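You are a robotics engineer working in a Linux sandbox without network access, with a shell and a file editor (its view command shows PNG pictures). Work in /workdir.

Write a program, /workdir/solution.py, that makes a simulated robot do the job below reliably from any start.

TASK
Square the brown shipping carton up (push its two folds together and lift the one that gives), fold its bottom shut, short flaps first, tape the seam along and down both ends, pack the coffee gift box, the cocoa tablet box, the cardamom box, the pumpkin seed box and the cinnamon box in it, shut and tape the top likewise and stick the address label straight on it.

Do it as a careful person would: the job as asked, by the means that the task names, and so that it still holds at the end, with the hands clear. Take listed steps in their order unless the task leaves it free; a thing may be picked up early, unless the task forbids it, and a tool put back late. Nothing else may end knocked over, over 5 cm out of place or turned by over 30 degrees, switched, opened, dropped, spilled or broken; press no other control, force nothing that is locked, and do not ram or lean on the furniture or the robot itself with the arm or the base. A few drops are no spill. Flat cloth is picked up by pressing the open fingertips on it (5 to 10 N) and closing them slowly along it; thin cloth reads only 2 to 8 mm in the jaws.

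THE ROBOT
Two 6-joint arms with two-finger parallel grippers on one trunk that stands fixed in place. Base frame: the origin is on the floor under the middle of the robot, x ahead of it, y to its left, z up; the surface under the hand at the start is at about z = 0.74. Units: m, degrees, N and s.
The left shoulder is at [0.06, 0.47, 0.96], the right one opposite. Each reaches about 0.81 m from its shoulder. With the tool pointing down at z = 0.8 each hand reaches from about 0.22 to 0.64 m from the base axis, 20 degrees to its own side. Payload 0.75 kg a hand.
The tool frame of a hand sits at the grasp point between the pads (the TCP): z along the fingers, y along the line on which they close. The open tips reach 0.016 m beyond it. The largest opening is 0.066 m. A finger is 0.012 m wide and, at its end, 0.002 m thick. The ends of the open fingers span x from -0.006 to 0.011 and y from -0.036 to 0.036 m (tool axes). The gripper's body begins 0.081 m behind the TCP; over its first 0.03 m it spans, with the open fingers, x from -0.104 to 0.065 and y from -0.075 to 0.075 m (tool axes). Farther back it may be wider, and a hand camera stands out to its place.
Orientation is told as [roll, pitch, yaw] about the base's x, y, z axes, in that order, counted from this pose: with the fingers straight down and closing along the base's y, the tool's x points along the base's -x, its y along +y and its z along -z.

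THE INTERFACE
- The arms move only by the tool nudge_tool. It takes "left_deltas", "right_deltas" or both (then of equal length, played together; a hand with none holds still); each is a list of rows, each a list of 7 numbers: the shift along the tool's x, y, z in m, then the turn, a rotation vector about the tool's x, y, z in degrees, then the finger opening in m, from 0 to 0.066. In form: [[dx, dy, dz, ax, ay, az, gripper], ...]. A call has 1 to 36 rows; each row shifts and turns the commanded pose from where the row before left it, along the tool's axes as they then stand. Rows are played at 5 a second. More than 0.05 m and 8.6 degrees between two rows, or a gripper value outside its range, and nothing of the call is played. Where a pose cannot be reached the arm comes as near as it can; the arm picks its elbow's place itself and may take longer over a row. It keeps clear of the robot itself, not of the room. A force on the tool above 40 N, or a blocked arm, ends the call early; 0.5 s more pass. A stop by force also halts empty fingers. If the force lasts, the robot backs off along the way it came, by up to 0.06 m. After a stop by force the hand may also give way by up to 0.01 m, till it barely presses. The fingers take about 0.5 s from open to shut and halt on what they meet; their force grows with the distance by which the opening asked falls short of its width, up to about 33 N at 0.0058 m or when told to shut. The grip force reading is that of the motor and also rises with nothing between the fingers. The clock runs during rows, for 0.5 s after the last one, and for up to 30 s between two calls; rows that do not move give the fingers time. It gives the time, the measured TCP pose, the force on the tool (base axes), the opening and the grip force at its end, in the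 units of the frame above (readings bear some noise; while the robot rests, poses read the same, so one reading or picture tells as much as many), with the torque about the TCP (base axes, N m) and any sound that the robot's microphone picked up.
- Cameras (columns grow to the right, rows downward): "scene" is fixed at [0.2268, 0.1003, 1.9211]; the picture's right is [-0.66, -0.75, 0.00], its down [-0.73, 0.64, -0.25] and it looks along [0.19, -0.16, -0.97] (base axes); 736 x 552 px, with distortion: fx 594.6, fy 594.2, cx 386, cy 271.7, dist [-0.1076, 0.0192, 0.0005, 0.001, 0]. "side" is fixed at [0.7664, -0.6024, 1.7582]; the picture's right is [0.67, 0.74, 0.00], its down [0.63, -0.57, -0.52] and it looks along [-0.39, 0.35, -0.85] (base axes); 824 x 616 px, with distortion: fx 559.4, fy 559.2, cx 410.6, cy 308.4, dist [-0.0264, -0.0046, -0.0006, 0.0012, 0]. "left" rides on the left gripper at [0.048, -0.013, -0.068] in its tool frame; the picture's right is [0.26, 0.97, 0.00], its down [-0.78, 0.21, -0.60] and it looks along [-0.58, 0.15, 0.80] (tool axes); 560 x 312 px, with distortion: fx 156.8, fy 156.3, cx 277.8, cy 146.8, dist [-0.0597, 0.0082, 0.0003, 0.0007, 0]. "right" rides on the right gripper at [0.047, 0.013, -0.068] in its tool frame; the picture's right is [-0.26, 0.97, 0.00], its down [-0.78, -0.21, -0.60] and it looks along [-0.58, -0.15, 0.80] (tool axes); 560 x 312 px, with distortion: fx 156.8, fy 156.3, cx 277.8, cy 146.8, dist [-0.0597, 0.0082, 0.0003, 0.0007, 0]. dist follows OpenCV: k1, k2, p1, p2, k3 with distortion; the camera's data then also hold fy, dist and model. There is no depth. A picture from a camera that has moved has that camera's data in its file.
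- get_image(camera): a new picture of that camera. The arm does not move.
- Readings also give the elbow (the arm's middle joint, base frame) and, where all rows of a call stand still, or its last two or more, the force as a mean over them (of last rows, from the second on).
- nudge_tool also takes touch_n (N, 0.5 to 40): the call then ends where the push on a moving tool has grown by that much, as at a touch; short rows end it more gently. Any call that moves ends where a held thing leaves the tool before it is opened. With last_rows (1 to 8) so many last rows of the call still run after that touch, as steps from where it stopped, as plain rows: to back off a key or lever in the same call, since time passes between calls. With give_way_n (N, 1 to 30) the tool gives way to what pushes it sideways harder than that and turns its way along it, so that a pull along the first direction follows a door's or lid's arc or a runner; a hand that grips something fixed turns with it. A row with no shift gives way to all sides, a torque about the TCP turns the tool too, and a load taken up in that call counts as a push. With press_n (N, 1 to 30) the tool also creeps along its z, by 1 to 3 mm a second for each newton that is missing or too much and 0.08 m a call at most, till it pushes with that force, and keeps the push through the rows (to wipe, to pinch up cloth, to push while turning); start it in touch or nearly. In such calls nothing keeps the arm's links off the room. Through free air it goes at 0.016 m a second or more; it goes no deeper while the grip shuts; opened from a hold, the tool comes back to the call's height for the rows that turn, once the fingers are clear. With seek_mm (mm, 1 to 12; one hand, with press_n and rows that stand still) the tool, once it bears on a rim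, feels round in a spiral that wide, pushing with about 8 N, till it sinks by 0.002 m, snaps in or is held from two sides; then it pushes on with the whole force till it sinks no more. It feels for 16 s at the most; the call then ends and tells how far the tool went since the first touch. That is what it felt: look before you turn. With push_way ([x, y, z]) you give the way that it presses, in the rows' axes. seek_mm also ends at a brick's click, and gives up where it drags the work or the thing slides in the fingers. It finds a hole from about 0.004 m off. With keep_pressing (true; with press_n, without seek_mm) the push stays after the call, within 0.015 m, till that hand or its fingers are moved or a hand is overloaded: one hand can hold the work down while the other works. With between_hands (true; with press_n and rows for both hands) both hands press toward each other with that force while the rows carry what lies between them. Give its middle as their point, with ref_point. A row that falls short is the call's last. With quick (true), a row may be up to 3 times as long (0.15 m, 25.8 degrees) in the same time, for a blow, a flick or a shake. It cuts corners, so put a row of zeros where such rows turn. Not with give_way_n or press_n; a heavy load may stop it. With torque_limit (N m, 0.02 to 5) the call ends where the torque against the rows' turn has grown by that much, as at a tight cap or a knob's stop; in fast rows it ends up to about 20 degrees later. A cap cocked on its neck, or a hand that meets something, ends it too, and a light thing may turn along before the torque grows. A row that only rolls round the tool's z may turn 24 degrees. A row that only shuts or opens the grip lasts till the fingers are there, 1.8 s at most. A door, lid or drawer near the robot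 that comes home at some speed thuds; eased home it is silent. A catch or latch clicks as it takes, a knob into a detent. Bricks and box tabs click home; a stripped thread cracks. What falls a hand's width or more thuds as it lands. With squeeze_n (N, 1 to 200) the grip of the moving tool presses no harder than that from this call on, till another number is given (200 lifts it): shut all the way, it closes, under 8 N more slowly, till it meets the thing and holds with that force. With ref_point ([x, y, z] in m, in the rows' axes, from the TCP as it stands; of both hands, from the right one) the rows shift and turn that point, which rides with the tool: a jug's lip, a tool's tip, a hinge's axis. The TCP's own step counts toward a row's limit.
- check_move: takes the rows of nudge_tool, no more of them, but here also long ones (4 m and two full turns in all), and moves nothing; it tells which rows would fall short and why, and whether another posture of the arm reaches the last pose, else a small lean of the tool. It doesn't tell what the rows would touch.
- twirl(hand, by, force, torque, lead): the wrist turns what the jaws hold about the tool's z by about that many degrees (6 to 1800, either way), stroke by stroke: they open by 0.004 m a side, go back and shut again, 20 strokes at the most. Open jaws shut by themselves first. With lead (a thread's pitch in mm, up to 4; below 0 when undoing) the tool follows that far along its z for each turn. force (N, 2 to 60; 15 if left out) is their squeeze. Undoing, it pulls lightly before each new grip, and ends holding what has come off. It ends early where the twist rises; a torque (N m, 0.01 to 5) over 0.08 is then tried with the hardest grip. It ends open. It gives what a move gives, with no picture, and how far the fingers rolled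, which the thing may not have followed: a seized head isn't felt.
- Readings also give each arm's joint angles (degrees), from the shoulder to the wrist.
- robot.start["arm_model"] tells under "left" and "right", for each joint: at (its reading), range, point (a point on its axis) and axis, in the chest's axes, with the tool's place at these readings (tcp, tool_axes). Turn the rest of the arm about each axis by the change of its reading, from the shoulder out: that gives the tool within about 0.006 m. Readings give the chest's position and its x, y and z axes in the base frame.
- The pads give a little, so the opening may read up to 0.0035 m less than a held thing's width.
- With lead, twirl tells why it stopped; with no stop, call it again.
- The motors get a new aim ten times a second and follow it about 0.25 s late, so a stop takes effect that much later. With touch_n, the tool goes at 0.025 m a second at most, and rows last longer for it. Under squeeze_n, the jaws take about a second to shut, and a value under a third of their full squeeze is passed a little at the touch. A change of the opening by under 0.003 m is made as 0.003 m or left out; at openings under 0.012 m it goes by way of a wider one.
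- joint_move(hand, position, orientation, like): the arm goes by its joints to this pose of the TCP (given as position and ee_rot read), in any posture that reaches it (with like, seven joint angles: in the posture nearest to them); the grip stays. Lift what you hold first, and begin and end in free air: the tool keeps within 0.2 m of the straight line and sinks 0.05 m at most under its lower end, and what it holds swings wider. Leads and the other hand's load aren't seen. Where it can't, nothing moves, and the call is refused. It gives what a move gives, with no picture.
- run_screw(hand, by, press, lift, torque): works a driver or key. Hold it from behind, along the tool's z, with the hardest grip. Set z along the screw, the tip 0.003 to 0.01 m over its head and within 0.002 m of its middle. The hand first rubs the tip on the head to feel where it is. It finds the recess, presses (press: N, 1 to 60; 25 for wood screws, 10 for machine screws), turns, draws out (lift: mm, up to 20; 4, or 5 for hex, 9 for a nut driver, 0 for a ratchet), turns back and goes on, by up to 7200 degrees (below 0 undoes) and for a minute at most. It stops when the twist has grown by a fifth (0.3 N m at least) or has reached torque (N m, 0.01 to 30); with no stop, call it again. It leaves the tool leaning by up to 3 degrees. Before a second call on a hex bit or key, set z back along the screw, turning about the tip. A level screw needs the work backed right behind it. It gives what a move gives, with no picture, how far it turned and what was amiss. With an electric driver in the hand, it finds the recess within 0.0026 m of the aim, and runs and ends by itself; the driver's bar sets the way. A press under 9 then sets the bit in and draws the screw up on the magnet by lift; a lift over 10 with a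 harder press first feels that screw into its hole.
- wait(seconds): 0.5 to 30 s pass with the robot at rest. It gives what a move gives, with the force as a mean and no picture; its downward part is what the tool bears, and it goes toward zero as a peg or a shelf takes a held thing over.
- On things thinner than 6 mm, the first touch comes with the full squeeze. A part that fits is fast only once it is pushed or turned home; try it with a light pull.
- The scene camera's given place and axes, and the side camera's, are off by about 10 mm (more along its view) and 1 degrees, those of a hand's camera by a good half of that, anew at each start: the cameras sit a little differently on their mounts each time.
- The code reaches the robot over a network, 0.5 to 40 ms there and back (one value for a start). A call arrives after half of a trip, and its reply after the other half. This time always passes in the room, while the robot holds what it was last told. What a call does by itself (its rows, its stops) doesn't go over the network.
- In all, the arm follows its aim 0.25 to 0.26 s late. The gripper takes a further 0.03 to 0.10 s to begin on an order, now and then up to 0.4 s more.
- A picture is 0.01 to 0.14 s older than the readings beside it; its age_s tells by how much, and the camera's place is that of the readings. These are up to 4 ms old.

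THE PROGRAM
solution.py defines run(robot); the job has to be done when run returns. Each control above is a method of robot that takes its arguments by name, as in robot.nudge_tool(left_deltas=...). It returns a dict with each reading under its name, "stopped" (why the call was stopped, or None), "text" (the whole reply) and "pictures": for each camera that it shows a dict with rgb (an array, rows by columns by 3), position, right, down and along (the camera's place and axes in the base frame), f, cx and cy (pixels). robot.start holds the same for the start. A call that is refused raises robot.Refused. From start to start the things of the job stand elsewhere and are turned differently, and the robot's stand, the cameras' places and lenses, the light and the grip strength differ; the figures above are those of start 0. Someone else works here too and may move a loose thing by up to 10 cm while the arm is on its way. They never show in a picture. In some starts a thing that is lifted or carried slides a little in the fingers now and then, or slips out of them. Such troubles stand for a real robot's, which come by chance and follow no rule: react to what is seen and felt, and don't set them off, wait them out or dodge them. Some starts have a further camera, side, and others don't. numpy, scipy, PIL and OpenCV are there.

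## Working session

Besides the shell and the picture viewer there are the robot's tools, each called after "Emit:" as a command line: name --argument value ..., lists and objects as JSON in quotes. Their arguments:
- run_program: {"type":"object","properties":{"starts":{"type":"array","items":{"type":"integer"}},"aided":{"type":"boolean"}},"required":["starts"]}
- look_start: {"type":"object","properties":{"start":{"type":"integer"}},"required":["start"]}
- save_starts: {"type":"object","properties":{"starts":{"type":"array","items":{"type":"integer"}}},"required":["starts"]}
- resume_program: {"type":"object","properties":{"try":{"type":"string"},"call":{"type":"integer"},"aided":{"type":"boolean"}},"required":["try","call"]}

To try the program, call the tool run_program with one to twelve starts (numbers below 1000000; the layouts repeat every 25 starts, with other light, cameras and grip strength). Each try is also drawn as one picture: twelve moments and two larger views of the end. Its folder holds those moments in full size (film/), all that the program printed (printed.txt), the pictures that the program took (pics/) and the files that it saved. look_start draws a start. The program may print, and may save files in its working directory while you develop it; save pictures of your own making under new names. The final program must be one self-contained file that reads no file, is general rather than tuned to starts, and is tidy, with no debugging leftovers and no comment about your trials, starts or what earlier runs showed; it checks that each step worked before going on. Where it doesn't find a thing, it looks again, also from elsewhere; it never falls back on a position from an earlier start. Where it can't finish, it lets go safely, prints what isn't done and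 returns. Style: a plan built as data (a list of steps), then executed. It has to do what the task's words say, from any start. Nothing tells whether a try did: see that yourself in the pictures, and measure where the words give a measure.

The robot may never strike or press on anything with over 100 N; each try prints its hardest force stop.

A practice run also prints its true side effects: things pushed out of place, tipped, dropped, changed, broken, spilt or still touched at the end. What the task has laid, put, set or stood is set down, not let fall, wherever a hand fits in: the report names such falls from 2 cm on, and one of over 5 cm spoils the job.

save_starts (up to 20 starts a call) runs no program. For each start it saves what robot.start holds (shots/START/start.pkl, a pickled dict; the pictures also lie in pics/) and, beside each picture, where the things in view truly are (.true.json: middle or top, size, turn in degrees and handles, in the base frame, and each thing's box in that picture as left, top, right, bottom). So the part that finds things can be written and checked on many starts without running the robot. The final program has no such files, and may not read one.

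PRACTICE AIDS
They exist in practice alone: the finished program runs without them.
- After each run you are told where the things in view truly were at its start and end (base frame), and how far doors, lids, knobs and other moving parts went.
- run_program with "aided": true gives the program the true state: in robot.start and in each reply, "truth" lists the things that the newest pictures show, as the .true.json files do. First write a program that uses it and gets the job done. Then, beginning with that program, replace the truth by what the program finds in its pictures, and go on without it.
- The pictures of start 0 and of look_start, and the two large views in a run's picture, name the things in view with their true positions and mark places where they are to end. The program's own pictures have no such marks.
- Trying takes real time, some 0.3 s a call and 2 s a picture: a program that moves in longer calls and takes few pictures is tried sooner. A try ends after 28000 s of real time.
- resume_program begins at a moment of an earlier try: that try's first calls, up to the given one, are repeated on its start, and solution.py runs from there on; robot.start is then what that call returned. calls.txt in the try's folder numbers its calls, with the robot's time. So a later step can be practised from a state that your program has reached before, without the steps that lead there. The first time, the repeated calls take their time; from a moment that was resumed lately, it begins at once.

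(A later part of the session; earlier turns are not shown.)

Emit:
run_program --starts '[1,3,4,9]' --aided true

```text
start 1: the program ran to its end; ended at 365 s after 118 calls; force stops 0; side effects: none; picture: runs/123_start1/film.png
truly, at the start (base frame, m): brown shipping carton middle [0.441, 0.017, 0.742], turned -90.0 degrees; coffee gift box middle [0.525, 0.216, 0.76], turned -79.0 degrees; brown shipping carton inside top [0.396, 0.017, 0.828], turned -90.0 degrees; cocoa tablet box middle [0.59, 0.426, 0.758], turned 82.0 degrees; cardamom box middle [0.403, 0.319, 0.755], turned 40.0 degrees; pumpkin seed box middle [0.46, -0.545, 0.756], turned 85.0 degrees; cinnamon box middle [0.633, -0.53, 0.754], turned -90.0 degrees; address label middle [0.705, 0.259, 0.815], turned -93.0 degrees; brown shipping carton back bottom flap middle [0.346, -0.153, 0.752], turned to 0.0 degrees (shut 90.0, open 0.0); brown shipping carton left wall middle [0.441, 0.052, 0.749], turned to 2.0 degrees (shut 90.0, open 0.0); brown shipping carton right bottom flap middle [0.35, -0.188, 0.745], turned to -0.0 degrees (shut 90.0, open 0.0); brown shipping carton left bottom flap middle [0.351, 0.052, 0.749], turned to 0.0 degrees (shut 90.0, open 0.0); brown shipping carton back wall middle [0.44, -0.153, 0.752], turned to 178.0 degrees (shut 90.0, open 0.0); brown shipping carton left top flap middle [0.531, 0.051, 0.749], turned to 0.0 degrees (shut 90.0, open 0.0); brown shipping carton right wall middle [0.44, -0.189, 0.745], turned to 2.0 degrees (shut 90.0, open 0.0); brown shipping carton front bottom flap middle [0.347, 0.017, 0.742], turned to 0.0 degrees (shut 90.0, open 0.0)
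truly, at the end (base frame, m): coffee gift box middle [0.525, 0.216, 0.76], turned -79.0 degrees; brown shipping carton inside top [0.396, 0.019, 0.829], turned -91.0 degrees; cocoa tablet box middle [0.59, 0.426, 0.758], turned 82.0 degrees; cardamom box middle [0.403, 0.319, 0.755], turned 40.0 degrees; pumpkin seed box middle [0.458, -0.55, 0.756], turned 81.0 degrees; cinnamon box middle [0.626, -0.57, 0.754], turned -104.0 degrees; address label middle [0.705, 0.259, 0.815], turned -93.0 degrees
truly, parts that move: brown shipping carton back bottom flap turns from 90 (shut) to 0 (open) degrees: 0 at the start, 0 to 0.5 on the way, 0.5 at the end; brown shipping carton left wall turns from 90 (shut) to 0 (open) degrees: 2 at the start, 2 to 2 on the way, 2 at the end; brown shipping carton right bottom flap turns from 90 (shut) to 0 (open) degrees: -0 at the start, -0.1 to -0 on the way, -0.1 at the end; brown shipping carton left bottom flap turns from 90 (shut) to 0 (open) degrees: 0 at the start, 0 to 0 on the way, 0 at the end; brown shipping carton back wall turns from 90 (shut) to 0 (open) degrees: 178 at the start, 178 to 178 on the way, 178 at the end; brown shipping carton left top flap turns from 90 (shut) to 0 (open) degrees: 0 at the start, 0 to 0 on the way, 0 at the end; brown shipping carton right wall turns from 90 (shut) to 0 (open) degrees: 2 at the start, 2 to 2 on the way, 2 at the end; brown shipping carton front bottom flap turns from 90 (shut) to 0 (open) degrees: 0 at the start, 0 to 0 on the way, -0 at the end
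Trouble: the gun's handle is not between the fingers
Trouble: the tape gun is not to be found

start 3: the program ran to its end; ended at 377 s after 124 calls; force stops 1, the hardest at 43 N; side effects: none; picture: runs/123_start3/film.png
truly, at the start (base frame, m): coffee gift box middle [0.33, 0.209, 0.76], turned 105.0 degrees; brown shipping carton inside top [0.425, 0.015, 0.828], turned -90.0 degrees; cocoa tablet box middle [0.479, 0.252, 0.758], turned -159.0 degrees; cardamom box middle [0.404, 0.396, 0.755], turned 61.0 degrees; pumpkin seed box middle [0.425, -0.576, 0.756], turned 176.0 degrees; cinnamon box middle [0.587, -0.537, 0.754], turned 99.0 degrees; address label middle [0.58, 0.26, 0.815], turned -90.0 degrees; brown shipping carton back bottom flap middle [0.376, -0.155, 0.752], turned to 0.0 degrees (shut 90.0, open 0.0); brown shipping carton left bottom flap middle [0.38, 0.05, 0.749], turned to 0.0 degrees (shut 90.0, open 0.0); brown shipping carton right bottom flap middle [0.38, -0.19, 0.745], turned to -0.0 degrees (shut 90.0, open 0.0); brown shipping carton front bottom flap middle [0.376, 0.015, 0.742], turned to 0.0 degrees (shut 90.0, open 0.0); brown shipping carton left wall middle [0.47, 0.05, 0.749], turned to 2.0 degrees (shut 90.0, open 0.0); brown shipping carton back wall middle [0.47, -0.155, 0.752], turned to 178.0 degrees (shut 90.0, open 0.0); brown shipping carton right wall middle [0.47, -0.19, 0.745], turned to 2.0 degrees (shut 90.0, open 0.0); brown shipping carton left top flap middle [0.56, 0.05, 0.749], turned to 0.0 degrees (shut 90.0, open 0.0); brown shipping carton back top flap middle [0.564, -0.155, 0.752], turned to 0.0 degrees (shut 90.0, open 0.0)
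truly, at the end (base frame, m): coffee gift box middle [0.33, 0.209, 0.76], turned 105.0 degrees; brown shipping carton inside top [0.426, 0.013, 0.828], turned -90.0 degrees; cocoa tablet box middle [0.479, 0.252, 0.758], turned -159.0 degrees; cardamom box middle [0.404, 0.396, 0.755], turned 61.0 degrees; pumpkin seed box middle [0.426, -0.577, 0.756], turned 175.0 degrees; cinnamon box middle [0.589, -0.557, 0.754], turned 102.0 degrees; address label middle [0.58, 0.26, 0.815], turned -90.0 degrees; red tape gun middle [0.538, -0.511, 0.793], turned 160.0 degrees
truly, parts that move: brown shipping carton back bottom flap turns from 90 (shut) to 0 (open) degrees: 0 at the start, 0 to 0.3 on the way, 0.3 at the end; brown shipping carton left bottom flap turns from 90 (shut) to 0 (open) degrees: 0 at the start, 0 to 0 on the way, 0 at the end; brown shipping carton right bottom flap turns from 90 (shut) to 0 (open) degrees: -0 at the start, -0 to -0 on the way, 0 at the end; brown shipping carton front bottom flap turns from 90 (shut) to 0 (open) degrees: 0 at the start, 0 to 0 on the way, 0 at the end; brown shipping carton left wall turns from 90 (shut) to 0 (open) degrees: 2 at the start, 2 to 2 on the way, 2 at the end; brown shipping carton back wall turns from 90 (shut) to 0 (open) degrees: 178 at the start, 178 to 178 on the way, 178 at the end; brown shipping carton right wall turns from 90 (shut) to 0 (open) degrees: 2 at the start, 2 to 2 on the way, 2 at the end; brown shipping carton left top flap turns from 90 (shut) to 0 (open) degrees: 0 at the start, 0 to 0 on the way, 0 at the end
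Trouble: the gun's handle is not between the fingers
Trouble: the gun's handle is not between the fingers

start 4: the program ran to its end; ended at 176 s after 63 calls; force stops 0; side effects: enc cinnamon on the floor; picture: runs/123_start4/film.png
truly, at the start (base frame, m): coffee gift box middle [0.336, 0.305, 0.76], turned -80.0 degrees; brown shipping carton inside top [0.326, 0.098, 0.828], turned -66.0 degrees; cocoa tablet box middle [0.325, 0.413, 0.758], turned -176.0 degrees; cardamom box middle [0.34, 0.523, 0.755], turned 69.0 degrees; pumpkin seed box middle [0.53, -0.422, 0.756], turned -112.0 degrees; cinnamon box middle [0.395, -0.424, 0.754], turned -87.0 degrees; address label middle [0.6, 0.354, 0.815], turned -110.0 degrees; brown shipping carton left top flap middle [0.435, 0.185, 0.749], turned to 0.0 degrees (shut 90.0, open 0.0); brown shipping carton left wall middle [0.353, 0.148, 0.749], turned to 2.0 degrees (shut 90.0, open 0.0); brown shipping carton front top flap middle [0.453, 0.154, 0.742], turned to 0.0 degrees (shut 90.0, open 0.0); brown shipping carton left bottom flap middle [0.271, 0.112, 0.749], turned to 0.0 degrees (shut 90.0, open 0.0); brown shipping carton back bottom flap middle [0.35, -0.077, 0.752], turned to 0.0 degrees (shut 90.0, open 0.0); brown shipping carton right bottom flap middle [0.367, -0.108, 0.745], turned to -0.0 degrees (shut 90.0, open 0.0); brown shipping carton front bottom flap middle [0.281, 0.078, 0.742], turned to 0.0 degrees (shut 90.0, open 0.0); brown shipping carton back wall middle [0.436, -0.039, 0.752], turned to 178.0 degrees (shut 90.0, open 0.0); label feeder middle [0.624, 0.345, 0.777], turned -110.0 degrees
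truly, at the end (base frame, m): coffee gift box middle [0.336, 0.305, 0.76], turned -80.0 degrees; brown shipping carton inside top [0.326, 0.098, 0.828], turned -66.0 degrees; cocoa tablet box middle [0.325, 0.413, 0.758], turned -176.0 degrees; cardamom box middle [0.34, 0.523, 0.755], turned 69.0 degrees; pumpkin seed box middle [0.53, -0.422, 0.756], turned -112.0 degrees; cinnamon box middle [-0.037, -0.459, 0.014], turned 57.0 degrees; address label middle [0.6, 0.354, 0.815], turned -110.0 degrees
truly, parts that move: brown shipping carton left top flap turns from 90 (shut) to 0 (open) degrees: 0 at the start, 0 to 0 on the way, 0 at the end; brown shipping carton left wall turns from 90 (shut) to 0 (open) degrees: 2 at the start, 2 to 2 on the way, 2 at the end; brown shipping carton front top flap turns from 90 (shut) to 0 (open) degrees: 0 at the start, 0 to 0 on the way, 0 at the end; brown shipping carton left bottom flap turns from 90 (shut) to 0 (open) degrees: 0 at the start, 0 to 0 on the way, 0 at the end; brown shipping carton back bottom flap turns from 90 (shut) to 0 (open) degrees: 0 at the start, 0 to 0 on the way, 0 at the end; brown shipping carton right bottom flap turns from 90 (shut) to 0 (open) degrees: -0 at the start, -0 to -0 on the way, -0 at the end; brown shipping carton front bottom flap turns from 90 (shut) to 0 (open) degrees: 0 at the start, 0 to 0 on the way, 0 at the end; brown shipping carton back wall turns from 90 (shut) to 0 (open) degrees: 178 at the start, 178 to 178 on the way, 178 at the end
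Trouble: the right arm cannot reach [ 0.9  -0.3   1.01]
Trouble: the right arm cannot reach [ 0.91 -0.31  1.01]

start 9: the program ran to its end; ended at 178 s after 68 calls; force stops 0; side effects: none; picture: runs/123_start9/film.png
truly, at the start (base frame, m): coffee gift box middle [0.457, 0.217, 0.76], turned -97.0 degrees; brown shipping carton inside top [0.451, 0.034, 0.828], turned -86.0 degrees; cocoa tablet box middle [0.35, 0.36, 0.758], turned -121.0 degrees; cardamom box middle [0.465, 0.361, 0.755], turned -113.0 degrees; pumpkin seed box middle [0.416, -0.477, 0.756], turned 152.0 degrees; cinnamon box middle [0.621, -0.513, 0.754], turned -39.0 degrees; address label middle [0.582, 0.353, 0.815], turned -72.0 degrees; brown shipping carton back bottom flap middle [0.413, -0.138, 0.752], turned to 0.0 degrees (shut 90.0, open 0.0); brown shipping carton right bottom flap middle [0.419, -0.173, 0.745], turned to -0.0 degrees (shut 90.0, open 0.0); brown shipping carton left bottom flap middle [0.404, 0.066, 0.749], turned to 0.0 degrees (shut 90.0, open 0.0); brown shipping carton front bottom flap middle [0.402, 0.031, 0.742], turned to 0.0 degrees (shut 90.0, open 0.0); brown shipping carton back wall middle [0.507, -0.132, 0.752], turned to 178.0 degrees (shut 90.0, open 0.0); brown shipping carton left wall middle [0.494, 0.072, 0.749], turned to 2.0 degrees (shut 90.0, open 0.0); brown shipping carton right wall middle [0.509, -0.168, 0.745], turned to 2.0 degrees (shut 90.0, open 0.0); brown shipping carton left top flap middle [0.584, 0.078, 0.749], turned to 0.0 degrees (shut 90.0, open 0.0); brown shipping carton back top flap middle [0.6, -0.127, 0.752], turned to 0.0 degrees (shut 90.0, open 0.0)
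truly, at the end (base frame, m): coffee gift box middle [0.457, 0.217, 0.76], turned -97.0 degrees; brown shipping carton inside top [0.445, 0.047, 0.829], turned -85.0 degrees; cocoa tablet box middle [0.35, 0.36, 0.758], turned -121.0 degrees; cardamom box middle [0.465, 0.361, 0.755], turned -113.0 degrees; pumpkin seed box middle [0.416, -0.477, 0.756], turned 152.0 degrees; cinnamon box middle [0.566, -0.579, 0.754], turned -12.0 degrees; address label middle [0.582, 0.353, 0.815], turned -72.0 degrees
truly, parts that move: brown shipping carton back bottom flap turns from 90 (shut) to 0 (open) degrees: 0 at the start, 0 to 0.4 on the way, 0.4 at the end; brown shipping carton right bottom flap turns from 90 (shut) to 0 (open) degrees: -0 at the start, -0.1 to -0 on the way, -0.1 at the end; brown shipping carton left bottom flap turns from 90 (shut) to 0 (open) degrees: 0 at the start, 0 to 0 on the way, 0 at the end; brown shipping carton front bottom flap turns from 90 (shut) to 0 (open) degrees: 0 at the start, 0 to 0 on the way, 0 at the end; brown shipping carton back wall turns from 90 (shut) to 0 (open) degrees: 178 at the start, 178 to 178 on the way, 178 at the end; brown shipping carton left wall turns from 90 (shut) to 0 (open) degrees: 2 at the start, 2 to 2 on the way, 2 at the end; brown shipping carton right wall turns from 90 (shut) to 0 (open) degrees: 2 at the start, 2 to 2 on the way, 2 at the end; brown shipping carton left top flap turns from 90 (shut) to 0 (open) degrees: 0 at the start, 0 to 0 on the way, 0 at the end
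Trouble: the tape gun is not to be found
Trouble: the tape gun is not to be found
```

```bash
cd /workdir && for d in runs/123_*; do echo == $d; grep -h "  gun \|fallen\|TROUBLE\|STOP\|CRASH\|Error" $d/log.txt | cut -c1-150 | sed 's/  */ /g'; done
```

```text
== runs/123_start1
 gun dropped 51 h [ 522 -428 908] yaw 155 pitch -58 tilt 90 handle in hand [284 7 42] gap 0.0298 lag [ 0 0 -2] q5 -118
 fallen 53 [0.23 0.24 0.43 0.26 0.38] [ 557 -478] 147 [90. -7.5 0.018] | true h [ 522 -428 908] yaw 155 pitch -58 tilt 90
 fallen 58 [0.18 0.28] [ 565 -465] 110 [180. -2. 0.023] | true h [ 550 -446 873] yaw 106 pitch -36 tilt 90
 gun shut 63 h [ 547 -433 772] yaw 104 pitch 10 tilt 90 handle in hand [ 74 -7 -12] gap 0.0 lag [ 0 3 -2] q5 66
TROUBLE 63 retrieve_gun the gun's handle is not between the fingers
 fallen 68 [0.18 0.27 0.17 0.36 0.26] [ 542 -425] 103 [270. -20. 0.031] | true h [ 547 -433 772] yaw 104 pitch 10 tilt 90
 fallen 73 [0.12 0.28] [ 487 -442] 142 [180. -2. 0.023] | true h [ 481 -447 761] yaw 135 pitch 4 tilt 176
 gun shut 78 h [ 485 -443 761] yaw 138 pitch 4 tilt 176 handle in hand [43 -1 2] gap 0.0231 lag [ 0 -2 2] q5 38
 gun up 79 h [ 550 -442 1027] yaw 72 pitch -74 tilt 96 handle in hand [12 7 52] gap 0.0218 lag [-3 0 -2] q5 40
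 gun across 80 h [ 621 -433 1037] yaw 27 pitch -72 tilt 76 handle in hand [13 4 54] gap 0.0214 lag [ -1 -1 -11] q5 16
 gun down 82 h [ 463 -413 766] yaw 2 pitch 3 tilt 4 handle in hand [-44 2 6] gap 0.0218 lag [0 0 4] q5 17
 fallen 86 [0.46 0.17] [ 461 -410] 354 [0. 0. 0.029] | true h [ 461 -414 769] yaw 2 pitch 0 tilt 0
 gun dropped 110 h [ 816 -529 772] yaw 154 pitch 10 tilt 90 handle in hand [ 381 -288 20] gap 0.0298 lag [-1 1 -2] q5 -140
 fallen 112 [0.04 0.42 0.17 0.39 0.5 ] [ 704 -432] 320 [270. 49. 0.168] | true h [ 816 -529 772] yaw 154 pitch 10 tilt 90
 fallen 117 [0.04 0.12] [895 638] 171 [180. -2. 0.023] | true h [ 802 -559 777] yaw 175 pitch 10 tilt 129
TROUBLE 117 retrieve_gun the tape gun is not to be found
== runs/123_start3
 gun dropped 54 h [ 616 -525 795] yaw 164 pitch -9 tilt 170 handle in hand [ 308 -104 -24] gap 0.0296 lag [ 1 -2 -1] q5 -140
 fallen 56 [0.23 0.35 0.17 0.34 0.28] [ 633 -508] 178 [180. -2. 0.023] | true h [ 616 -525 795] yaw 164 pitch -9 tilt 170
 gun shut 61 h [ 615 -500 793] yaw 168 pitch -8 tilt 170 handle in hand [ 47 3 -49] gap 0.015 lag [ 4 3 -3] q5 -2
TROUBLE 61 retrieve_gun the gun's handle is not between the fingers
 fallen 66 [0.13 0.29 0.27 0.21 0.28] [ 614 -501] 173 [180. -2. 0.023] | true h [ 615 -495 786] yaw 168 pitch -6 tilt 173
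 gun shut 71 h [ 613 -500 785] yaw 164 pitch -6 tilt 173 handle in hand [ 37 2 -27] gap 0.0187 lag [ 3 -1 4] q5 2
 gun up 72 h [ 577 -456 1041] yaw 55 pitch -80 tilt 86 handle in hand [33 2 16] gap 0.0184 lag [ 0 -1 -13] q5 6
 gun across 73 h [ 524 -394 1057] yaw 15 pitch -71 tilt 72 handle in hand [33 2 18] gap 0.0184 lag [ 1 0 -10] q5 16
STOP 74 stopped in row 24 (right hand): the force on the tool passed its limit at 43 N (the readin
 gun down 74 h [ 413 -308 778] yaw -38 pitch -2 tilt 10 handle in hand [119 81 174] gap 0.0 lag [0 0 0] q5 22
 fallen 79 [0.41 0.1 0.17 0.23 0.28] [ 429 -286] 303 [0. 0. 0.029] | true h [ 419 -295 769] yaw -45 pitch 0 tilt 0
 gun shut 83 h [ 430 -287 769] yaw -50 pitch 0 tilt 0 handle in hand [-44 -1 0] gap 0.0218 lag [1 2 0] q5 89
 gun up 84 h [ 467 -318 1034] yaw -25 pitch -71 tilt 73 handle in hand [-14 1 51] gap 0.0218 lag [ 0 4 -4] q5 78
 gun across 85 h [ 568 -392 1040] yaw 23 pitch -68 tilt 70 handle in hand [ 6 3 56] gap 0.0218 lag [ 2 4 -10] q5 18
 gun down 87 h [ 404 -389 767] yaw 7 pitch 2 tilt 2 handle in hand [-46 0 -1] gap 0.0218 lag [ 2 1 -1] q5 18
 fallen 91 [0.54 0.16 0.22 0.27 0.14] [ 405 -386] -2 [0. 0. 0.029] | true h [ 404 -389 769] yaw 6 pitch 0 tilt 0
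 gun dropped 110 h [ 646 -536 784] yaw 122 pitch 5 tilt 90 handle in hand [ 332 -279 52] gap 0.0296 lag [-1 0 1] q5 1
 fallen 112 [0.12 0.1 0.17 0.37 0.33] [ 644 -526] 123 [270. -20. 0.031] | true h [ 646 -536 784] yaw 122 pitch 5 tilt 90
 fallen 117 [0.12 0.27] [ 640 -545] 171 [180. -2. 0.023] | true h [ 632 -534 785] yaw 160 pitch 5 tilt 90
 gun shut 120 h [ 632 -534 784] yaw 160 pitch 5 tilt 90 handle in hand [ 36 10 -34] gap 0.0364 lag [ 0 -1 3] q5 1
TROUBLE 120 retrieve_gun the gun's handle is not between the fingers
== runs/123_start4
 gun dropped 53 h [ 454 -391 1235] yaw -18 pitch -65 tilt 89 handle in hand [-50 -4 61] gap 0.0298 lag [ 0 0 -1] q5 -118
 fallen 55 [0.43 0.12 0.12 0.24 0.29] [ 886 -392] 132 [0. 0. 0.029] | true h [ 454 -391 1235] yaw -18 pitch -65 tilt 89
 fallen 60 [0.22 0.12 0.12 0.25 0.31] [ 821 -299] 315 [270. 49. 0.168] | true h [ 889 -386 769] yaw 144 pitch 0 tilt 0
TROUBLE 60 retrieve_gun the right arm cannot reach [ 0.9 -0.3 1.01]
 fallen 62 [0.21 0.12 0.11 0.25 0.45] [ 832 -318] 318 [270. 49. 0.168] | true h [ 889 -386 769] yaw 144 pitch 0 tilt 0
TROUBLE 62 retrieve_gun the right arm cannot reach [ 0.91 -0.31 1.01]
== runs/123_start9
 gun dropped 53 h [ 751 -504 772] yaw 141 pitch 10 tilt 90 handle in hand [ 331 -287 170] gap 0.0297 lag [0 1 0] q5 -0
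 fallen 55 [0.11 0.13 0.36 0.62 0.14] [ 752 -505] 140 [270. -20. 0.031] | true h [ 751 -504 772] yaw 141 pitch 10 tilt 90
 fallen 60 [0.11 0.12] [904 690] -1 [180. -2. 0.023] | true h [ 720 -532 772] yaw 168 pitch 10 tilt 90
TROUBLE 60 retrieve_gun the tape gun is not to be found
 fallen 62 [0.11 0.12 0.33 0.42 0.1 ] [ 726 -532] 168 [270. -20. 0.031] | true h [ 720 -532 772] yaw 168 pitch 10 tilt 90
 fallen 67 [0.11 0.13] [904 690] -1 [180. -2. 0.023] | true h [ 736 -469 772] yaw 155 pitch 10 tilt 90
TROUBLE 67 retrieve_gun the tape gun is not to be found
```

```bash
cd /workdir && ls src dev tools && wc -l src/*.py && cat src/k_fallen.py && cat src/z_plan.py
```

```text
dev:
__pycache__
clash.py
core0.py
droptest.py
drypatch.py
fold.py
geo.py
gunlab.py
guns.json
gunx.py
h.py
lab.py
shots.py
sqx.py
truth.py

src:
a_geometry.py
b_motion.py
c_sight.py
d_things.py
e_job.py
f_square.py
g_fold.py
h_tape.py
i_pack.py
j_label.py
k_fallen.py
z_plan.py

tools:
brief.py
build.py
calls.py
crop.py
dry.py
dry2.py
far.py
fit.py
fitk.py
fitk2.py
full.sh
gt.py
gunhand.py
guns.py
handview.py
ims.py
last.sh
lateral.py
log.sh
mont.py
ortho.py
rep.py
res.sh
scene_test.py
sub.py
tape.sh
   155 src/a_geometry.py
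   340 src/b_motion.py
   285 src/c_sight.py
   201 src/d_things.py
   158 src/e_job.py
   173 src/f_square.py
   124 src/g_fold.py
   246 src/h_tape.py
   173 src/i_pack.py
    98 src/j_label.py
    89 src/k_fallen.py
   106 src/z_plan.py
  2148 total


# --------------------------------------------------------------------------- things that have fallen

def fallen(job, name, shapes, colour):
    """Which of the shapes, one for each way in which a thing may come to rest, shows best on the table, and how well.

    Their first block has the colour."""
    view, merits = job.eyes.look(), []
    for shape in shapes:
        cores = grid([1], *[(-0.7, 0, 0.7)] * 3) @ shape.blocks - shape.centre
        signs = (colour, cores[0]), ("not table", np.vstack(cores)[::7]), ("table", np.vstack([cores[0] + 0.06 * Y, cores[0] - 0.06 * Y]))
        places = turned(spots_of(view, job.all_but(name), job.near_edge, colour, shape.blocks[0, 0, 2], 0.88), np.arange(0, 360, 6))
        if len(places):
            put(shape, places[np.argmax(sum(evidence(view, shade, laid(points, places)) for shade, points in signs))])
        merits.append(search([view], shape, around(shape, 0.03, 0.005, 16, 4), 0.005))
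    fallenlog(job, name, view, shapes, merits)
    return shapes[np.argmax(merits)], max(merits)


def shove(job, arm, start, way):
    """Come down to the start with the fingers shut, and move them by the way."""
    pose = tips_at(start, DOWN, 0)
    job.rig.swing_one(arm, [shifted(pose, 0.2 * Z), shifted(pose, 0.07 * Z)])
    job.rig.move_one(arm, [pose, shifted(pose, way), shifted(pose, way + 0.12 * Z)], step=0.008)
    job.rig.swing_one(arm, PARKED)


def tip_over(job, arm, point, across):
    """Sweep across that point of a thing that stands on a narrow side, toward the middle of the arm's part of the table."""
    way = across * np.sign(across @ (vec(0.45, -0.4 * arm.sign, 0) - point))
    shove(job, arm, point - 0.065 * way, 0.12 * way)


def carry_gun_back(job, gun, end):
    """Lift the gun by the end of its handle, so that it swings down between the fingers, and lay it down the right side up."""
    rig, arm, home = job.rig, job.rig.right, job.gun_place
    ahead, others = home.R[:, 0], np.vstack([job.all_but("tape gun"), gun.blocks[1:]])

    def path(spin):
        grasp = Pose(end, rot_z(gun.yaw + gun.value[3] + spin) @ GRIP.R, 0)
        down = [Pose(home.p + (0.195 - 0.28 * cos(pitch)) * ahead + 0.28 * sin(pitch) * Z,
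                     rotation(pitch / 2 * np.cross(ahead, Z)) @ rot_z(spin) @ home.R, 0) for pitch in range(70, -1, -10)]
        return [grasp, shifted(grasp, 0.12 * Z), shifted(grasp, 0.32 * Z + 0.4 * flat(down[0].p - end))], down

    def merit(paths):
        twist = max(abs(arm.joints_for(arm.eased(pose))[5]) for pose in sum(paths, []))
        return min(170 - twist, 10) + 1000 * min(clearance(hand_at(arm.eased(paths[0][0])), others)[0], 0.01)

    up, down = max(map(path, (0, 180)), key=merit)
    grasp = arm.eased(up[0]._replace(gap=0.06))
    rig.swing(right=[shifted(grasp, 0.2 * Z), backed(grasp, 0.06)])
    rig.settle("right")
    rig.move(right=grasp, step=0.008)
    rig.grip(right=0)
    gunlog('shut')
    require(holds_gun(arm), "the gun's handle is not between the fingers")
    rig.move(right=up[1:], step=0.012)
    gunlog('up')
    rig.move(right=shifted(down[0], 0.07 * Z), step=0.015, by_joints=True)
    gunlog('across')
    rig.move(right=down, step=0.01)
    gunlog('down')
    rig.grip(right=0.055)
    rig.move(right=backed(arm.goal, 0.12), step=0.015)
    rig.swing(right=PARKED)


def retrieve_gun(job):
    """If the tape gun has slipped from the fingers, get it to lie in its place again."""
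    arm, home, rests = job.rig.right, job.gun_place, GUN_RESTS
    if not home:
        return
    for _ in range(6):
        gun, merit = fallen(job, "tape gun", [on_table(fallen_gun, *rest) for rest in rests], "red")
        require(merit > 0.15, "the tape gun is not to be found")
        end, reel, roll = gun.blocks[0, 0] - 0.65 * gun.blocks[0, 1], gun.blocks[-1, 0], gun.value[3]
        if roll % 180:
            tip_over(job, arm, flat(reel) + (TABLE + 0.075) * Z, heading(gun.yaw + 90))
            rests = GUN_RESTS[:2]
        elif not roll and norm(flat(gun.centre - home.p)) < 0.09 and heading(gun.yaw) @ home.R[:, 0] > cos(20):
            put(job.loose["tape gun"], gun.value[:3])
            job.gun_place = None
            return
        elif arm.strain(Pose(end, DOWN)) > 0.08:
            shove(job, arm, reel + 0.012 * Z, flat(home.p + 0.06 * home.R[:, 0] - reel))
        else:
            carry_gun_back(job, gun, end)
    raise Trouble("the tape gun does not lie in its place")


# --------------------------------------------------------------------------- after a mishap

def withdraw(job, arm):
    """Lift a hand clear of the carton; one that carries nothing is opened and drawn back first."""
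    if job.taken and job.taken.arm is arm:
        lowest = roller_of(arm.pose)[2] - 0.04 if job.taken.name == "tape gun" else arm.tips[2]
    else:
        job.rig.grip(**{arm.side: min(arm.gap + 0.025, OPEN)})
        job.rig.move_one(arm, backed(arm.goal, 0.025), step=0.008)
        lowest = arm.tips[2]
    job.rig.move_one(arm, shifted(arm.goal, max(1.02 - lowest, 0) * Z), step=0.012)


def put_back(job):
    """Lay down what a hand still holds where it was taken."""
    if not job.taken:
        return
    arm, name, pose = job.taken
    if name == "tape gun" and holds_gun(arm):
        put_gun_back(job)
    elif name == "address label" or arm.gap > 0.01:
        job.rig.swing_one(arm, shifted(pose, 0.12 * Z, 0))
        job.rig.move_one(arm, pose._replace(gap=0), step=0.008)
        job.rig.move_one(arm, [pose, backed(pose, 0.06), shifted(backed(pose, 0.06), 0.1 * Z)], step=0.008)
    job.taken = None
    arm.trim[:] = 0


def park(job):
    job.rig.swing(*(None if job.taken and job.taken.arm is arm else PARKED for arm in job.rig.arms.values()))


def let_go(job):
    """Get both hands empty and out of the way, as far as that can be done."""
    rig = job.rig
    moves = [partial(withdraw, job, arm) for arm in rig.arms.values() if norm(arm.goal_q - PARKED.q) > 1]
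    for move in moves + [partial(put_back, job), partial(park, job)]:
        try:
            move()
        except (Trouble, rig.robot.Refused) as trouble:
            print("While letting go:", trouble)


def review(job):
    """Find out afresh where the carton is and how its flaps stand."""
    require(not job.taken, "a hand is not empty")
    site = job.site
    if site.level == LYING:
        shapes = [Carton(site._replace(opening=angle), wall_doubt=6) for angle in (2, 12, 24)] + [Carton(FIRST_SITE, wall_doubt=12)]
    else:
        shapes = [Carton(site, flaps, 8, 8) for flaps in (UP, (10, 10, 40, 40), (10, 10, 90, 90), SHUT)]
    job.inspect(*shapes, far=0.18, turn=44)
    job.rig.swing(PARKED, PARKED)


# --------------------------------------------------------------------------- the plan

ATTEMPTS = 4
PACKING_SITE = Site(vec(0.4, 0, 0), 157, ON_BOTTOM)
SLOTS = {"coffee gift box": Slot(-0.056, -0.038, 0, 22, (23, -17)),
         "cocoa tablet box": Slot(0.056, -0.038, 0, 22, (0,)),
         "cardamom box": Slot(0.045, 0.036, 0, 20, (6,)),
         "pumpkin seed box": Slot(-0.052, 0.036, 0, 20, (23, -20)),
         "cinnamon box": Slot(-0.052, 0.03, 0.032, 16, (21, -20))}
TAPING = [take_gun, tape_far_end, tape_seam, tape_near_end, put_gun_back, check_tape]

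# Each stage begins and ends with empty hands. After a mishap it begins anew, and steps that are done pass by themselves.
PLAN = [("find the things", [survey]),
        ("square the carton up", [make_room, open_carton, stand_carton_up, square_carton]),
        ("fold the bottom's short flaps", [fold_bottom_short_flaps]),
        ("shut and tape the bottom", [retrieve_gun, partial(move_carton, site=WORK_SITE), fold_long_flaps, *TAPING]),
        ("turn the carton over", [retrieve_gun, partial(roll_carton, site=Site(vec(0.4, -0.025, 0), 162, ON_END), grip=(-0.025, 0.012)),
                                  partial(roll_carton, site=PACKING_SITE, grip=(-0.036, 0.025)),
                                  partial(move_carton, site=PACKING_SITE)]),
        *((f"pack the {name}", [partial(pack_box, name=name, slot=slot)]) for name, slot in SLOTS.items()),
        ("shut and tape the top", [retrieve_gun, partial(move_carton, site=WORK_SITE._replace(level=ON_BOTTOM)),
                                   partial(fold_top_short_flaps, along=0.06), partial(fold_long_flaps, along=0.06), *TAPING]),
        ("stick the label on", [take_label, stick_label]),
        ("rub the label on", [rub_label]),
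        ("have the tape gun lie in its place", [retrieve_gun])]


def carry_out(job, steps):
    """Go through the steps of a stage, anew after each mishap; returns whether they have all worked."""
    for attempt in range(ATTEMPTS):
        try:
            if attempt and survey not in steps:
                review(job)
            for step in steps:
                step(job)
            return True
        except Exception as trouble:
            print("Trouble:", trouble)
            let_go(job)
    return False


def run(robot):
    job = Job(robot)
    for index, (_, steps) in enumerate(PLAN):
        if not carry_out(job, steps):
            print("Not done:", "; ".join(name for name, _ in PLAN[index:]))
            return
    print("The carton is packed, taped and labelled.")
```

```bash
cd /workdir && cat src/h_tape.py
```

```text
# --------------------------------------------------------------------------- the tape gun

GRIP = Pose(vec(0.045, 0, 0), DOWN @ rot_z(180))  # the tool on the gun's handle
ROLLER, ROLLER_RADIUS = vec(0.2293, -0.031, 0), 0.0173
OVER_FLAPS = 1.06  # at this height the roller passes over standing flaps
STIFFNESS = 500  # of the arm that holds the gun, in N/m
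END, TOP = vec(LENGTH / 2, LONG_HINGE) + SHEET / 2 + ROLLER_RADIUS  # where the roller's axis runs
TWIST = vec(0.001, 0, 0, 0, 0, 2.5)  # a small shift and turn of the gun in the fingers
DRAWN_OUT = vec(0.004, 0, 0, 0, 0, 0)  # of them by the pull of the tape
HANGING_HIGH, HANGING_LOW = Posture((20, 0, 65, 0, 25, 0), 0), Posture((20, 0, 118, 0, -28, 0), 0)


def on_gun(arm, gun):
    """The pose in which to take the lying gun, as near to its direction as the wrist rolls."""
    point = gun.centre + GRIP.p[0] * heading(gun.yaw) + (GUN_LEVEL - 0.002) * Z
    poses = (Pose(point, rot_z(gun.yaw - turn) @ GRIP.R, 0.055) for turn in range(360))
    return next(pose for pose in poses if -167 < arm.joints_for(arm.eased(pose))[5] < 0)


def rolling_up(arm, grasp):
    """Poses that stand the gun up on its roller, since held level it would twist out of the fingers."""
    yaw, foot, poses, pitch = yaw_of(grasp.R[:, 0]), vec(0.193, -0.036, -0.029), [], 0
    for roll, least in ((0, 12), (6, 24), (16, 34), (30, 42), (45, 48), (60, 52), (75, 56), (90, 60)):
        for pitch in range(max(pitch, least), 90):
            axes = rot_z(yaw) @ rot_y(pitch) @ rot_x(roll)
            drawn = foot[0] * (1 - cos(pitch)) + (grasp.p[0] - 0.4) * ramp(roll, 0, 30)
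            pose = Pose(grasp.p + (rot_z(yaw) - axes) @ foot - drawn * heading(yaw), axes @ GRIP.R, 0)
            if -171 < arm.joints_for(pose, vec(0, 0, 0, 45, 90, -170))[5] < 0:
                break
        poses.append(pose)
    return poses


def with_roller_at(point, yaw, pitch, slip=(0,) * 6):
    """The tool's pose with the roller at the point and the handle rising from it toward yaw."""
    axes = rot_z(yaw + 180) @ rot_x(90) @ rot_z(-pitch)
    return Pose(point - axes @ (ROLLER - GRIP.p + slip[:3]), axes @ rotation(slip[3:]).T @ GRIP.R, 0)


def roller_of(tool):
    return tool.p + tool.R @ GRIP.R.T @ (ROLLER - GRIP.p)


def holds_gun(arm):
    return 0.017 < arm.gap < 0.028


def take_gun(job):
    rig, arm = job.rig, job.rig.right
    job.hover_over("tape gun", arm, partial(on_gun, arm), 0.07)
    grasp = on_gun(arm, job.loose["tape gun"])
    rig.move(right=backed(grasp, 0.033), step=0.012)
    rig.move(right=grasp, step=0.008)
    rig.settle("right")
    rig.grip(right=0)
    inhand('shut')
    require(holds_gun(arm), "the gun's handle is not between the fingers")
    rising = rolling_up(arm, grasp)
    rig.move(right=rising, step=0.012, turn=4)
    job.taken, job.gun_place = Taken(arm, "tape gun", grasp), job.gun_place or grasp
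    inhand('rolled')
    rig.move(right=shifted(rising[-1], 0.07 * Z))
    rig.settle("right")
    inhand('up')
    require(holds_gun(arm), "the tape gun has slipped from the fingers")
    rig.move(right=with_roller_at(vec(0.48, -0.4, 1), 165, 75), step=0.02, turn=5)
    rig.move(right=HANGING_HIGH, step=0.02, turn=5, by_joints=True)
    inhand('high')
    rig.leap(arm, HANGING_LOW)
    rig.settle("right")
    inhand('low')
    require(holds_gun(arm), "the tape gun has slipped from the fingers")


def held_gun(tool, *slip):
    axes = tool.R @ GRIP.R.T @ rotation(slip[3:])
    return placed(GUN_TAPE, tool.p + axes @ (slip[:3] - GRIP.p), axes)


class Stroke:
    """Leads the roller over the carton. A stage is a place along and up, the gun's pitch, a push along the seam and a weight."""

    def __init__(self, job):
        self.job, self.rig, self.arm = job, job.rig, job.rig.right
        self.slip = vec(-0.005, 0, 0, 0, 3, 0)  # how the gun is shifted and turned in the fingers
        self.high = 0  # how far the arm runs above its goal

    def look(self):
        """Measure the slip from above and from the left hand."""
        gun = Shape(partial(held_gun, self.arm.pose), ("tape", "not tape"), self.slip, (0.004, 0.003, 0.004, 1, 5, 2))
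        views = self.job.glance(), self.job.eyes.look("left")
        require(views[0], "the carton is not where it was")
        sightings = fit([(view, gun) for view in views], [gun], (24, 12, 5, 3))
        inhand('measured %s %s' % (mm((rotation(gun.value[3:]) @ (gun.value[:3] - GRIP.p + ROLLER)) @ GRIP.R), ['%.2f' % match([s]) for s in sightings]))
        require(match(sightings) > 0.2, "the tape gun does not hang as it should")
        self.slip = gun.value

    def pose(self, along, up, pitch, push=0, weight=0):
        force, loose = vec(push, -weight), vec(-sin(pitch + 9), cos(pitch + 9))  # the handle gives this way in the fingers
        bend, site = force @ loose / 280, self.job.site
        along, up = vec(along, up - self.high) + force / STIFFNESS + bend * loose
        aside = 0.0004 * abs(push) - 0.0008 * max(weight, 0) + 0.001 + 0.003 * ramp(along, 0.1, 0.14)  # the arm gives sideways too
        return with_roller_at(site.at(along, aside, up), site.yaw, pitch - np.degrees(bend / 0.187), self.slip)

    def fly(self, *stages):
        self.rig.move(right=[self.pose(*stage) for stage in stages], step=0.012)

    def roll(self, *stages):
        """Go slowly through the stages; returns what was heard."""
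        del self.rig.sounds[:]
        self.rig.move(right=[self.pose(*stage) for stage in stages], step=0.004, turn=3, rest=0)
        rolled('', stages[-1])
        return self.rig.sounds

    def lay(self, stage):
        """Roll along the top, and bear down harder till tape is heard to come off; returns whether it is."""
        for _ in range(4):
            heard = self.roll(stage)
            if self.arm.lag[2] > 0.024:  # the gun has slid out of the fingers a little
                self.slip = self.slip + 2 * DRAWN_OUT
            if "rip" in heard:
                return True
            self.high += 0.004
        return False

    def twist(self, weak, firm):
        """Allow for so many twists of the gun in a weak grip and in a firm one."""
        self.slip = self.slip + TWIST * np.interp(self.arm.squeeze, (18, 33), (weak, firm))

    def bear(self, stage, force):
        """Roll along a wall; returns whether tape is heard to come off.

        The gun twists away in the fingers, so the hand turns after it till then, or till the arm feels the force."""
        way = np.sign(stage[3])
        for _ in range(6):
            if "rip" in self.roll(stage) or -way * self.arm.lag @ self.job.site.along > force / STIFFNESS or abs(self.slip[5]) > 33:
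                break
            self.twist(way, way)
        return "rip" in self.rig.sounds


def tape_far_end(job):
    """Roll the tape up the far end and over the edge."""
    stroke = job.stroke = Stroke(job)
    stroke.fly((-0.18, 0.1, 85))
    job.rig.settle("right")
    stroke.look()
    stroke.fly((-END - 0.035, 0.015, 85), (-END - 0.008, 0.02, 85))
    hanging, caught = stroke.slip, []
    stroke.twist(3.5, 0)
    for up, pitch in ((0.02, 84), (0.038, 83), (0.056, 82)):
        stroke.high = stroke.arm.lag[2]
        caught.append(stroke.bear((-END, up, pitch, 10), 5.5))
    require(any(caught), "the tape has not caught on the carton")
    stroke.slip = hanging
    stuck = "rip" in stroke.roll((-END, 0.058, 82, 1), (-END + 0.003, TOP + 0.015, 83), (-0.116, TOP + 0.02, 83))
    stroke.slip = hanging + DRAWN_OUT
    stroke.look()
    stroke.high = 0
    (stroke.roll if stuck else stroke.lay)((-0.116, TOP, 80, 0, 6))
    require(stroke.lay((-0.09, TOP, 76, 0.5, 5)), "the tape has not caught on the flaps")


def beside_seam(site, up):
    return tips_at(site.at(0.02, 0.066, LONG_HINGE + up), aim(-Z - 0.75 * site.across - 0.7 * site.along, y=site.across), 0)


def tape_seam(job):
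    """Make way with the left hand, and roll the tape along the seam."""
    rig, site, stroke = job.rig, job.site, job.stroke
    rig.move(left=shifted(rig.left.goal, 0.065 * Z), step=0.008)
    rig.move(left=[on_seam(site, 0.04, 0.03, 0.066, 0, 32, 20), beside_seam(site, 0.04)])
    rig.move(left=beside_seam(site, -0.019), step=0.008)
    for along, pitch in zip(np.linspace(-0.06, 0.095, 6), np.linspace(69, 34, 6)):
        require(stroke.lay((along, TOP, pitch, 1.5, 4)), "the tape does not stick along the seam")
    job.glance()


def tape_near_end(job):
    """Roll the tape over the edge and down the near end, and cut it."""
    stroke = job.stroke
    stroke.roll((0.12, TOP, 33, 2.5, 3), (END, TOP, 32, 3), (END + 0.006, TOP - 0.01, 30, 2))
    stroke.high = stroke.arm.lag[2]
    stroke.roll((END, 0.038, 30, -5.5, 1))
    stroke.twist(-6, -2.5)
    for up in (0.038, 0.022, 0.006):
        stroke.bear((END, up, 30, -5.5, 1), 4.3)
    cut = any("snap" in stroke.roll((END + out, up, pitch, -3, -1))  # the blade cuts only a taut tape
              for out, up, pitch in ((0, 0.018, 38), (0, 0.015, 46), (0, 0.012, 52), (0, 0.009, 58), (0.01, 0.004, 62),
                                     (0.025, 0, 66), (0.04, -0.004, 66), (0.055, -0.008, 66)))
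    stroke.fly((END + 0.045, 0.012, 60), (END + 0.045, 0.11, 60))
    job.rig.move(left=backed(beside_seam(job.site, 0.02), 0.08))
    require(cut or "snap" in job.rig.sounds, "the tape has not been cut")


def put_gun_back(job):
    """Lay the gun down where it was taken; if it slips out on the way, it is left to be retrieved."""
    rig, arm, site = job.rig, job.rig.right, job.site
    rig.swing(left=PARKED)
    if arm.q[4] < 0:
        rig.move(right=with_roller_at(flat(site.at(-0.03, -0.12, 0)) + OVER_FLAPS * Z, site.yaw, 80), step=0.02, turn=5)
        rig.move(right=HANGING_LOW, step=0.02, turn=5, by_joints=True)
        rig.leap(arm, HANGING_HIGH)
    laid = shifted(job.gun_place, 0.002 * Z - 0.012 * job.gun_place.R[:, 0], 0)  # taping draws the gun out of the fingers
    rising = rolling_up(arm, laid)
    rig.move(right=[with_roller_at(vec(0.48, -0.4, 1), 165, 75), shifted(rising[-1], 0.07 * Z)], step=0.02, turn=5)
    rig.settle("right")
    inhand('over')
    if holds_gun(arm):
        rig.move(right=rising[::-1] + [laid], step=0.012, turn=4)
        inhand('laid')
        job.gun_place = None if holds_gun(arm) else job.gun_place
        rig.grip(right=0.055)
        rig.move(right=backed(arm.goal, 0.12), step=0.015)
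    job.taken = None
    arm.trim[:] = 0
    rig.swing(right=PARKED)


def taped(view, site, middles):
    """Whether the seam's line differs in colour from the card beside it at all those points, as tape does even where it shines."""
    lanes = np.array(middles)[:, None] + np.outer((-0.016, -0.005, 0.005, 0.016, -0.055, 0.055), site.across)
    colours = view.sample(view.colours, view.project(lanes.reshape(-1, 3)).reshape(len(lanes), -1, 2))
    contrast = np.linalg.norm(colours[:, :4].mean(1) - colours[:, 4:].mean(1), axis=1)
    log('   orange', contrast.round(2))
    keep(view)
    return contrast.min() > 0.045


def end_taped(view, site, way):
    carton = Carton(site, SHUT, 0, 0)
    fit([(view, carton)], [carton], (6, 3))
    return taped(view, carton.site, [carton.site.at(way * (LENGTH + SHEET) / 2, 0, up) for up in (0.038, 0.028, 0.017, 0.004)])


def check_tape(job):
    """Look at the seam from above, and at either end of it from a hand."""
    view, site = job.glance(), job.site
    require(view and taped(view, site, [site.at(along, 0, LONG_HINGE) for along in np.linspace(-0.11, 0.11, 12)]),
            "the seam is not taped all along")
    job.rig.swing(*(Pose(site.at(way * 0.22, way * 0.13, 0.09), rot_z(site.yaw + 52 + way * 90) @ DOWN, OPEN) for way in (1, -1)))
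    tails = [end_taped(job.eyes.look(side), site, way) for side, way in zip(SIDES, (1, -1))]
    job.rig.swing(PARKED, PARKED)
    require(all(tails), "the tape does not run down both ends")
```

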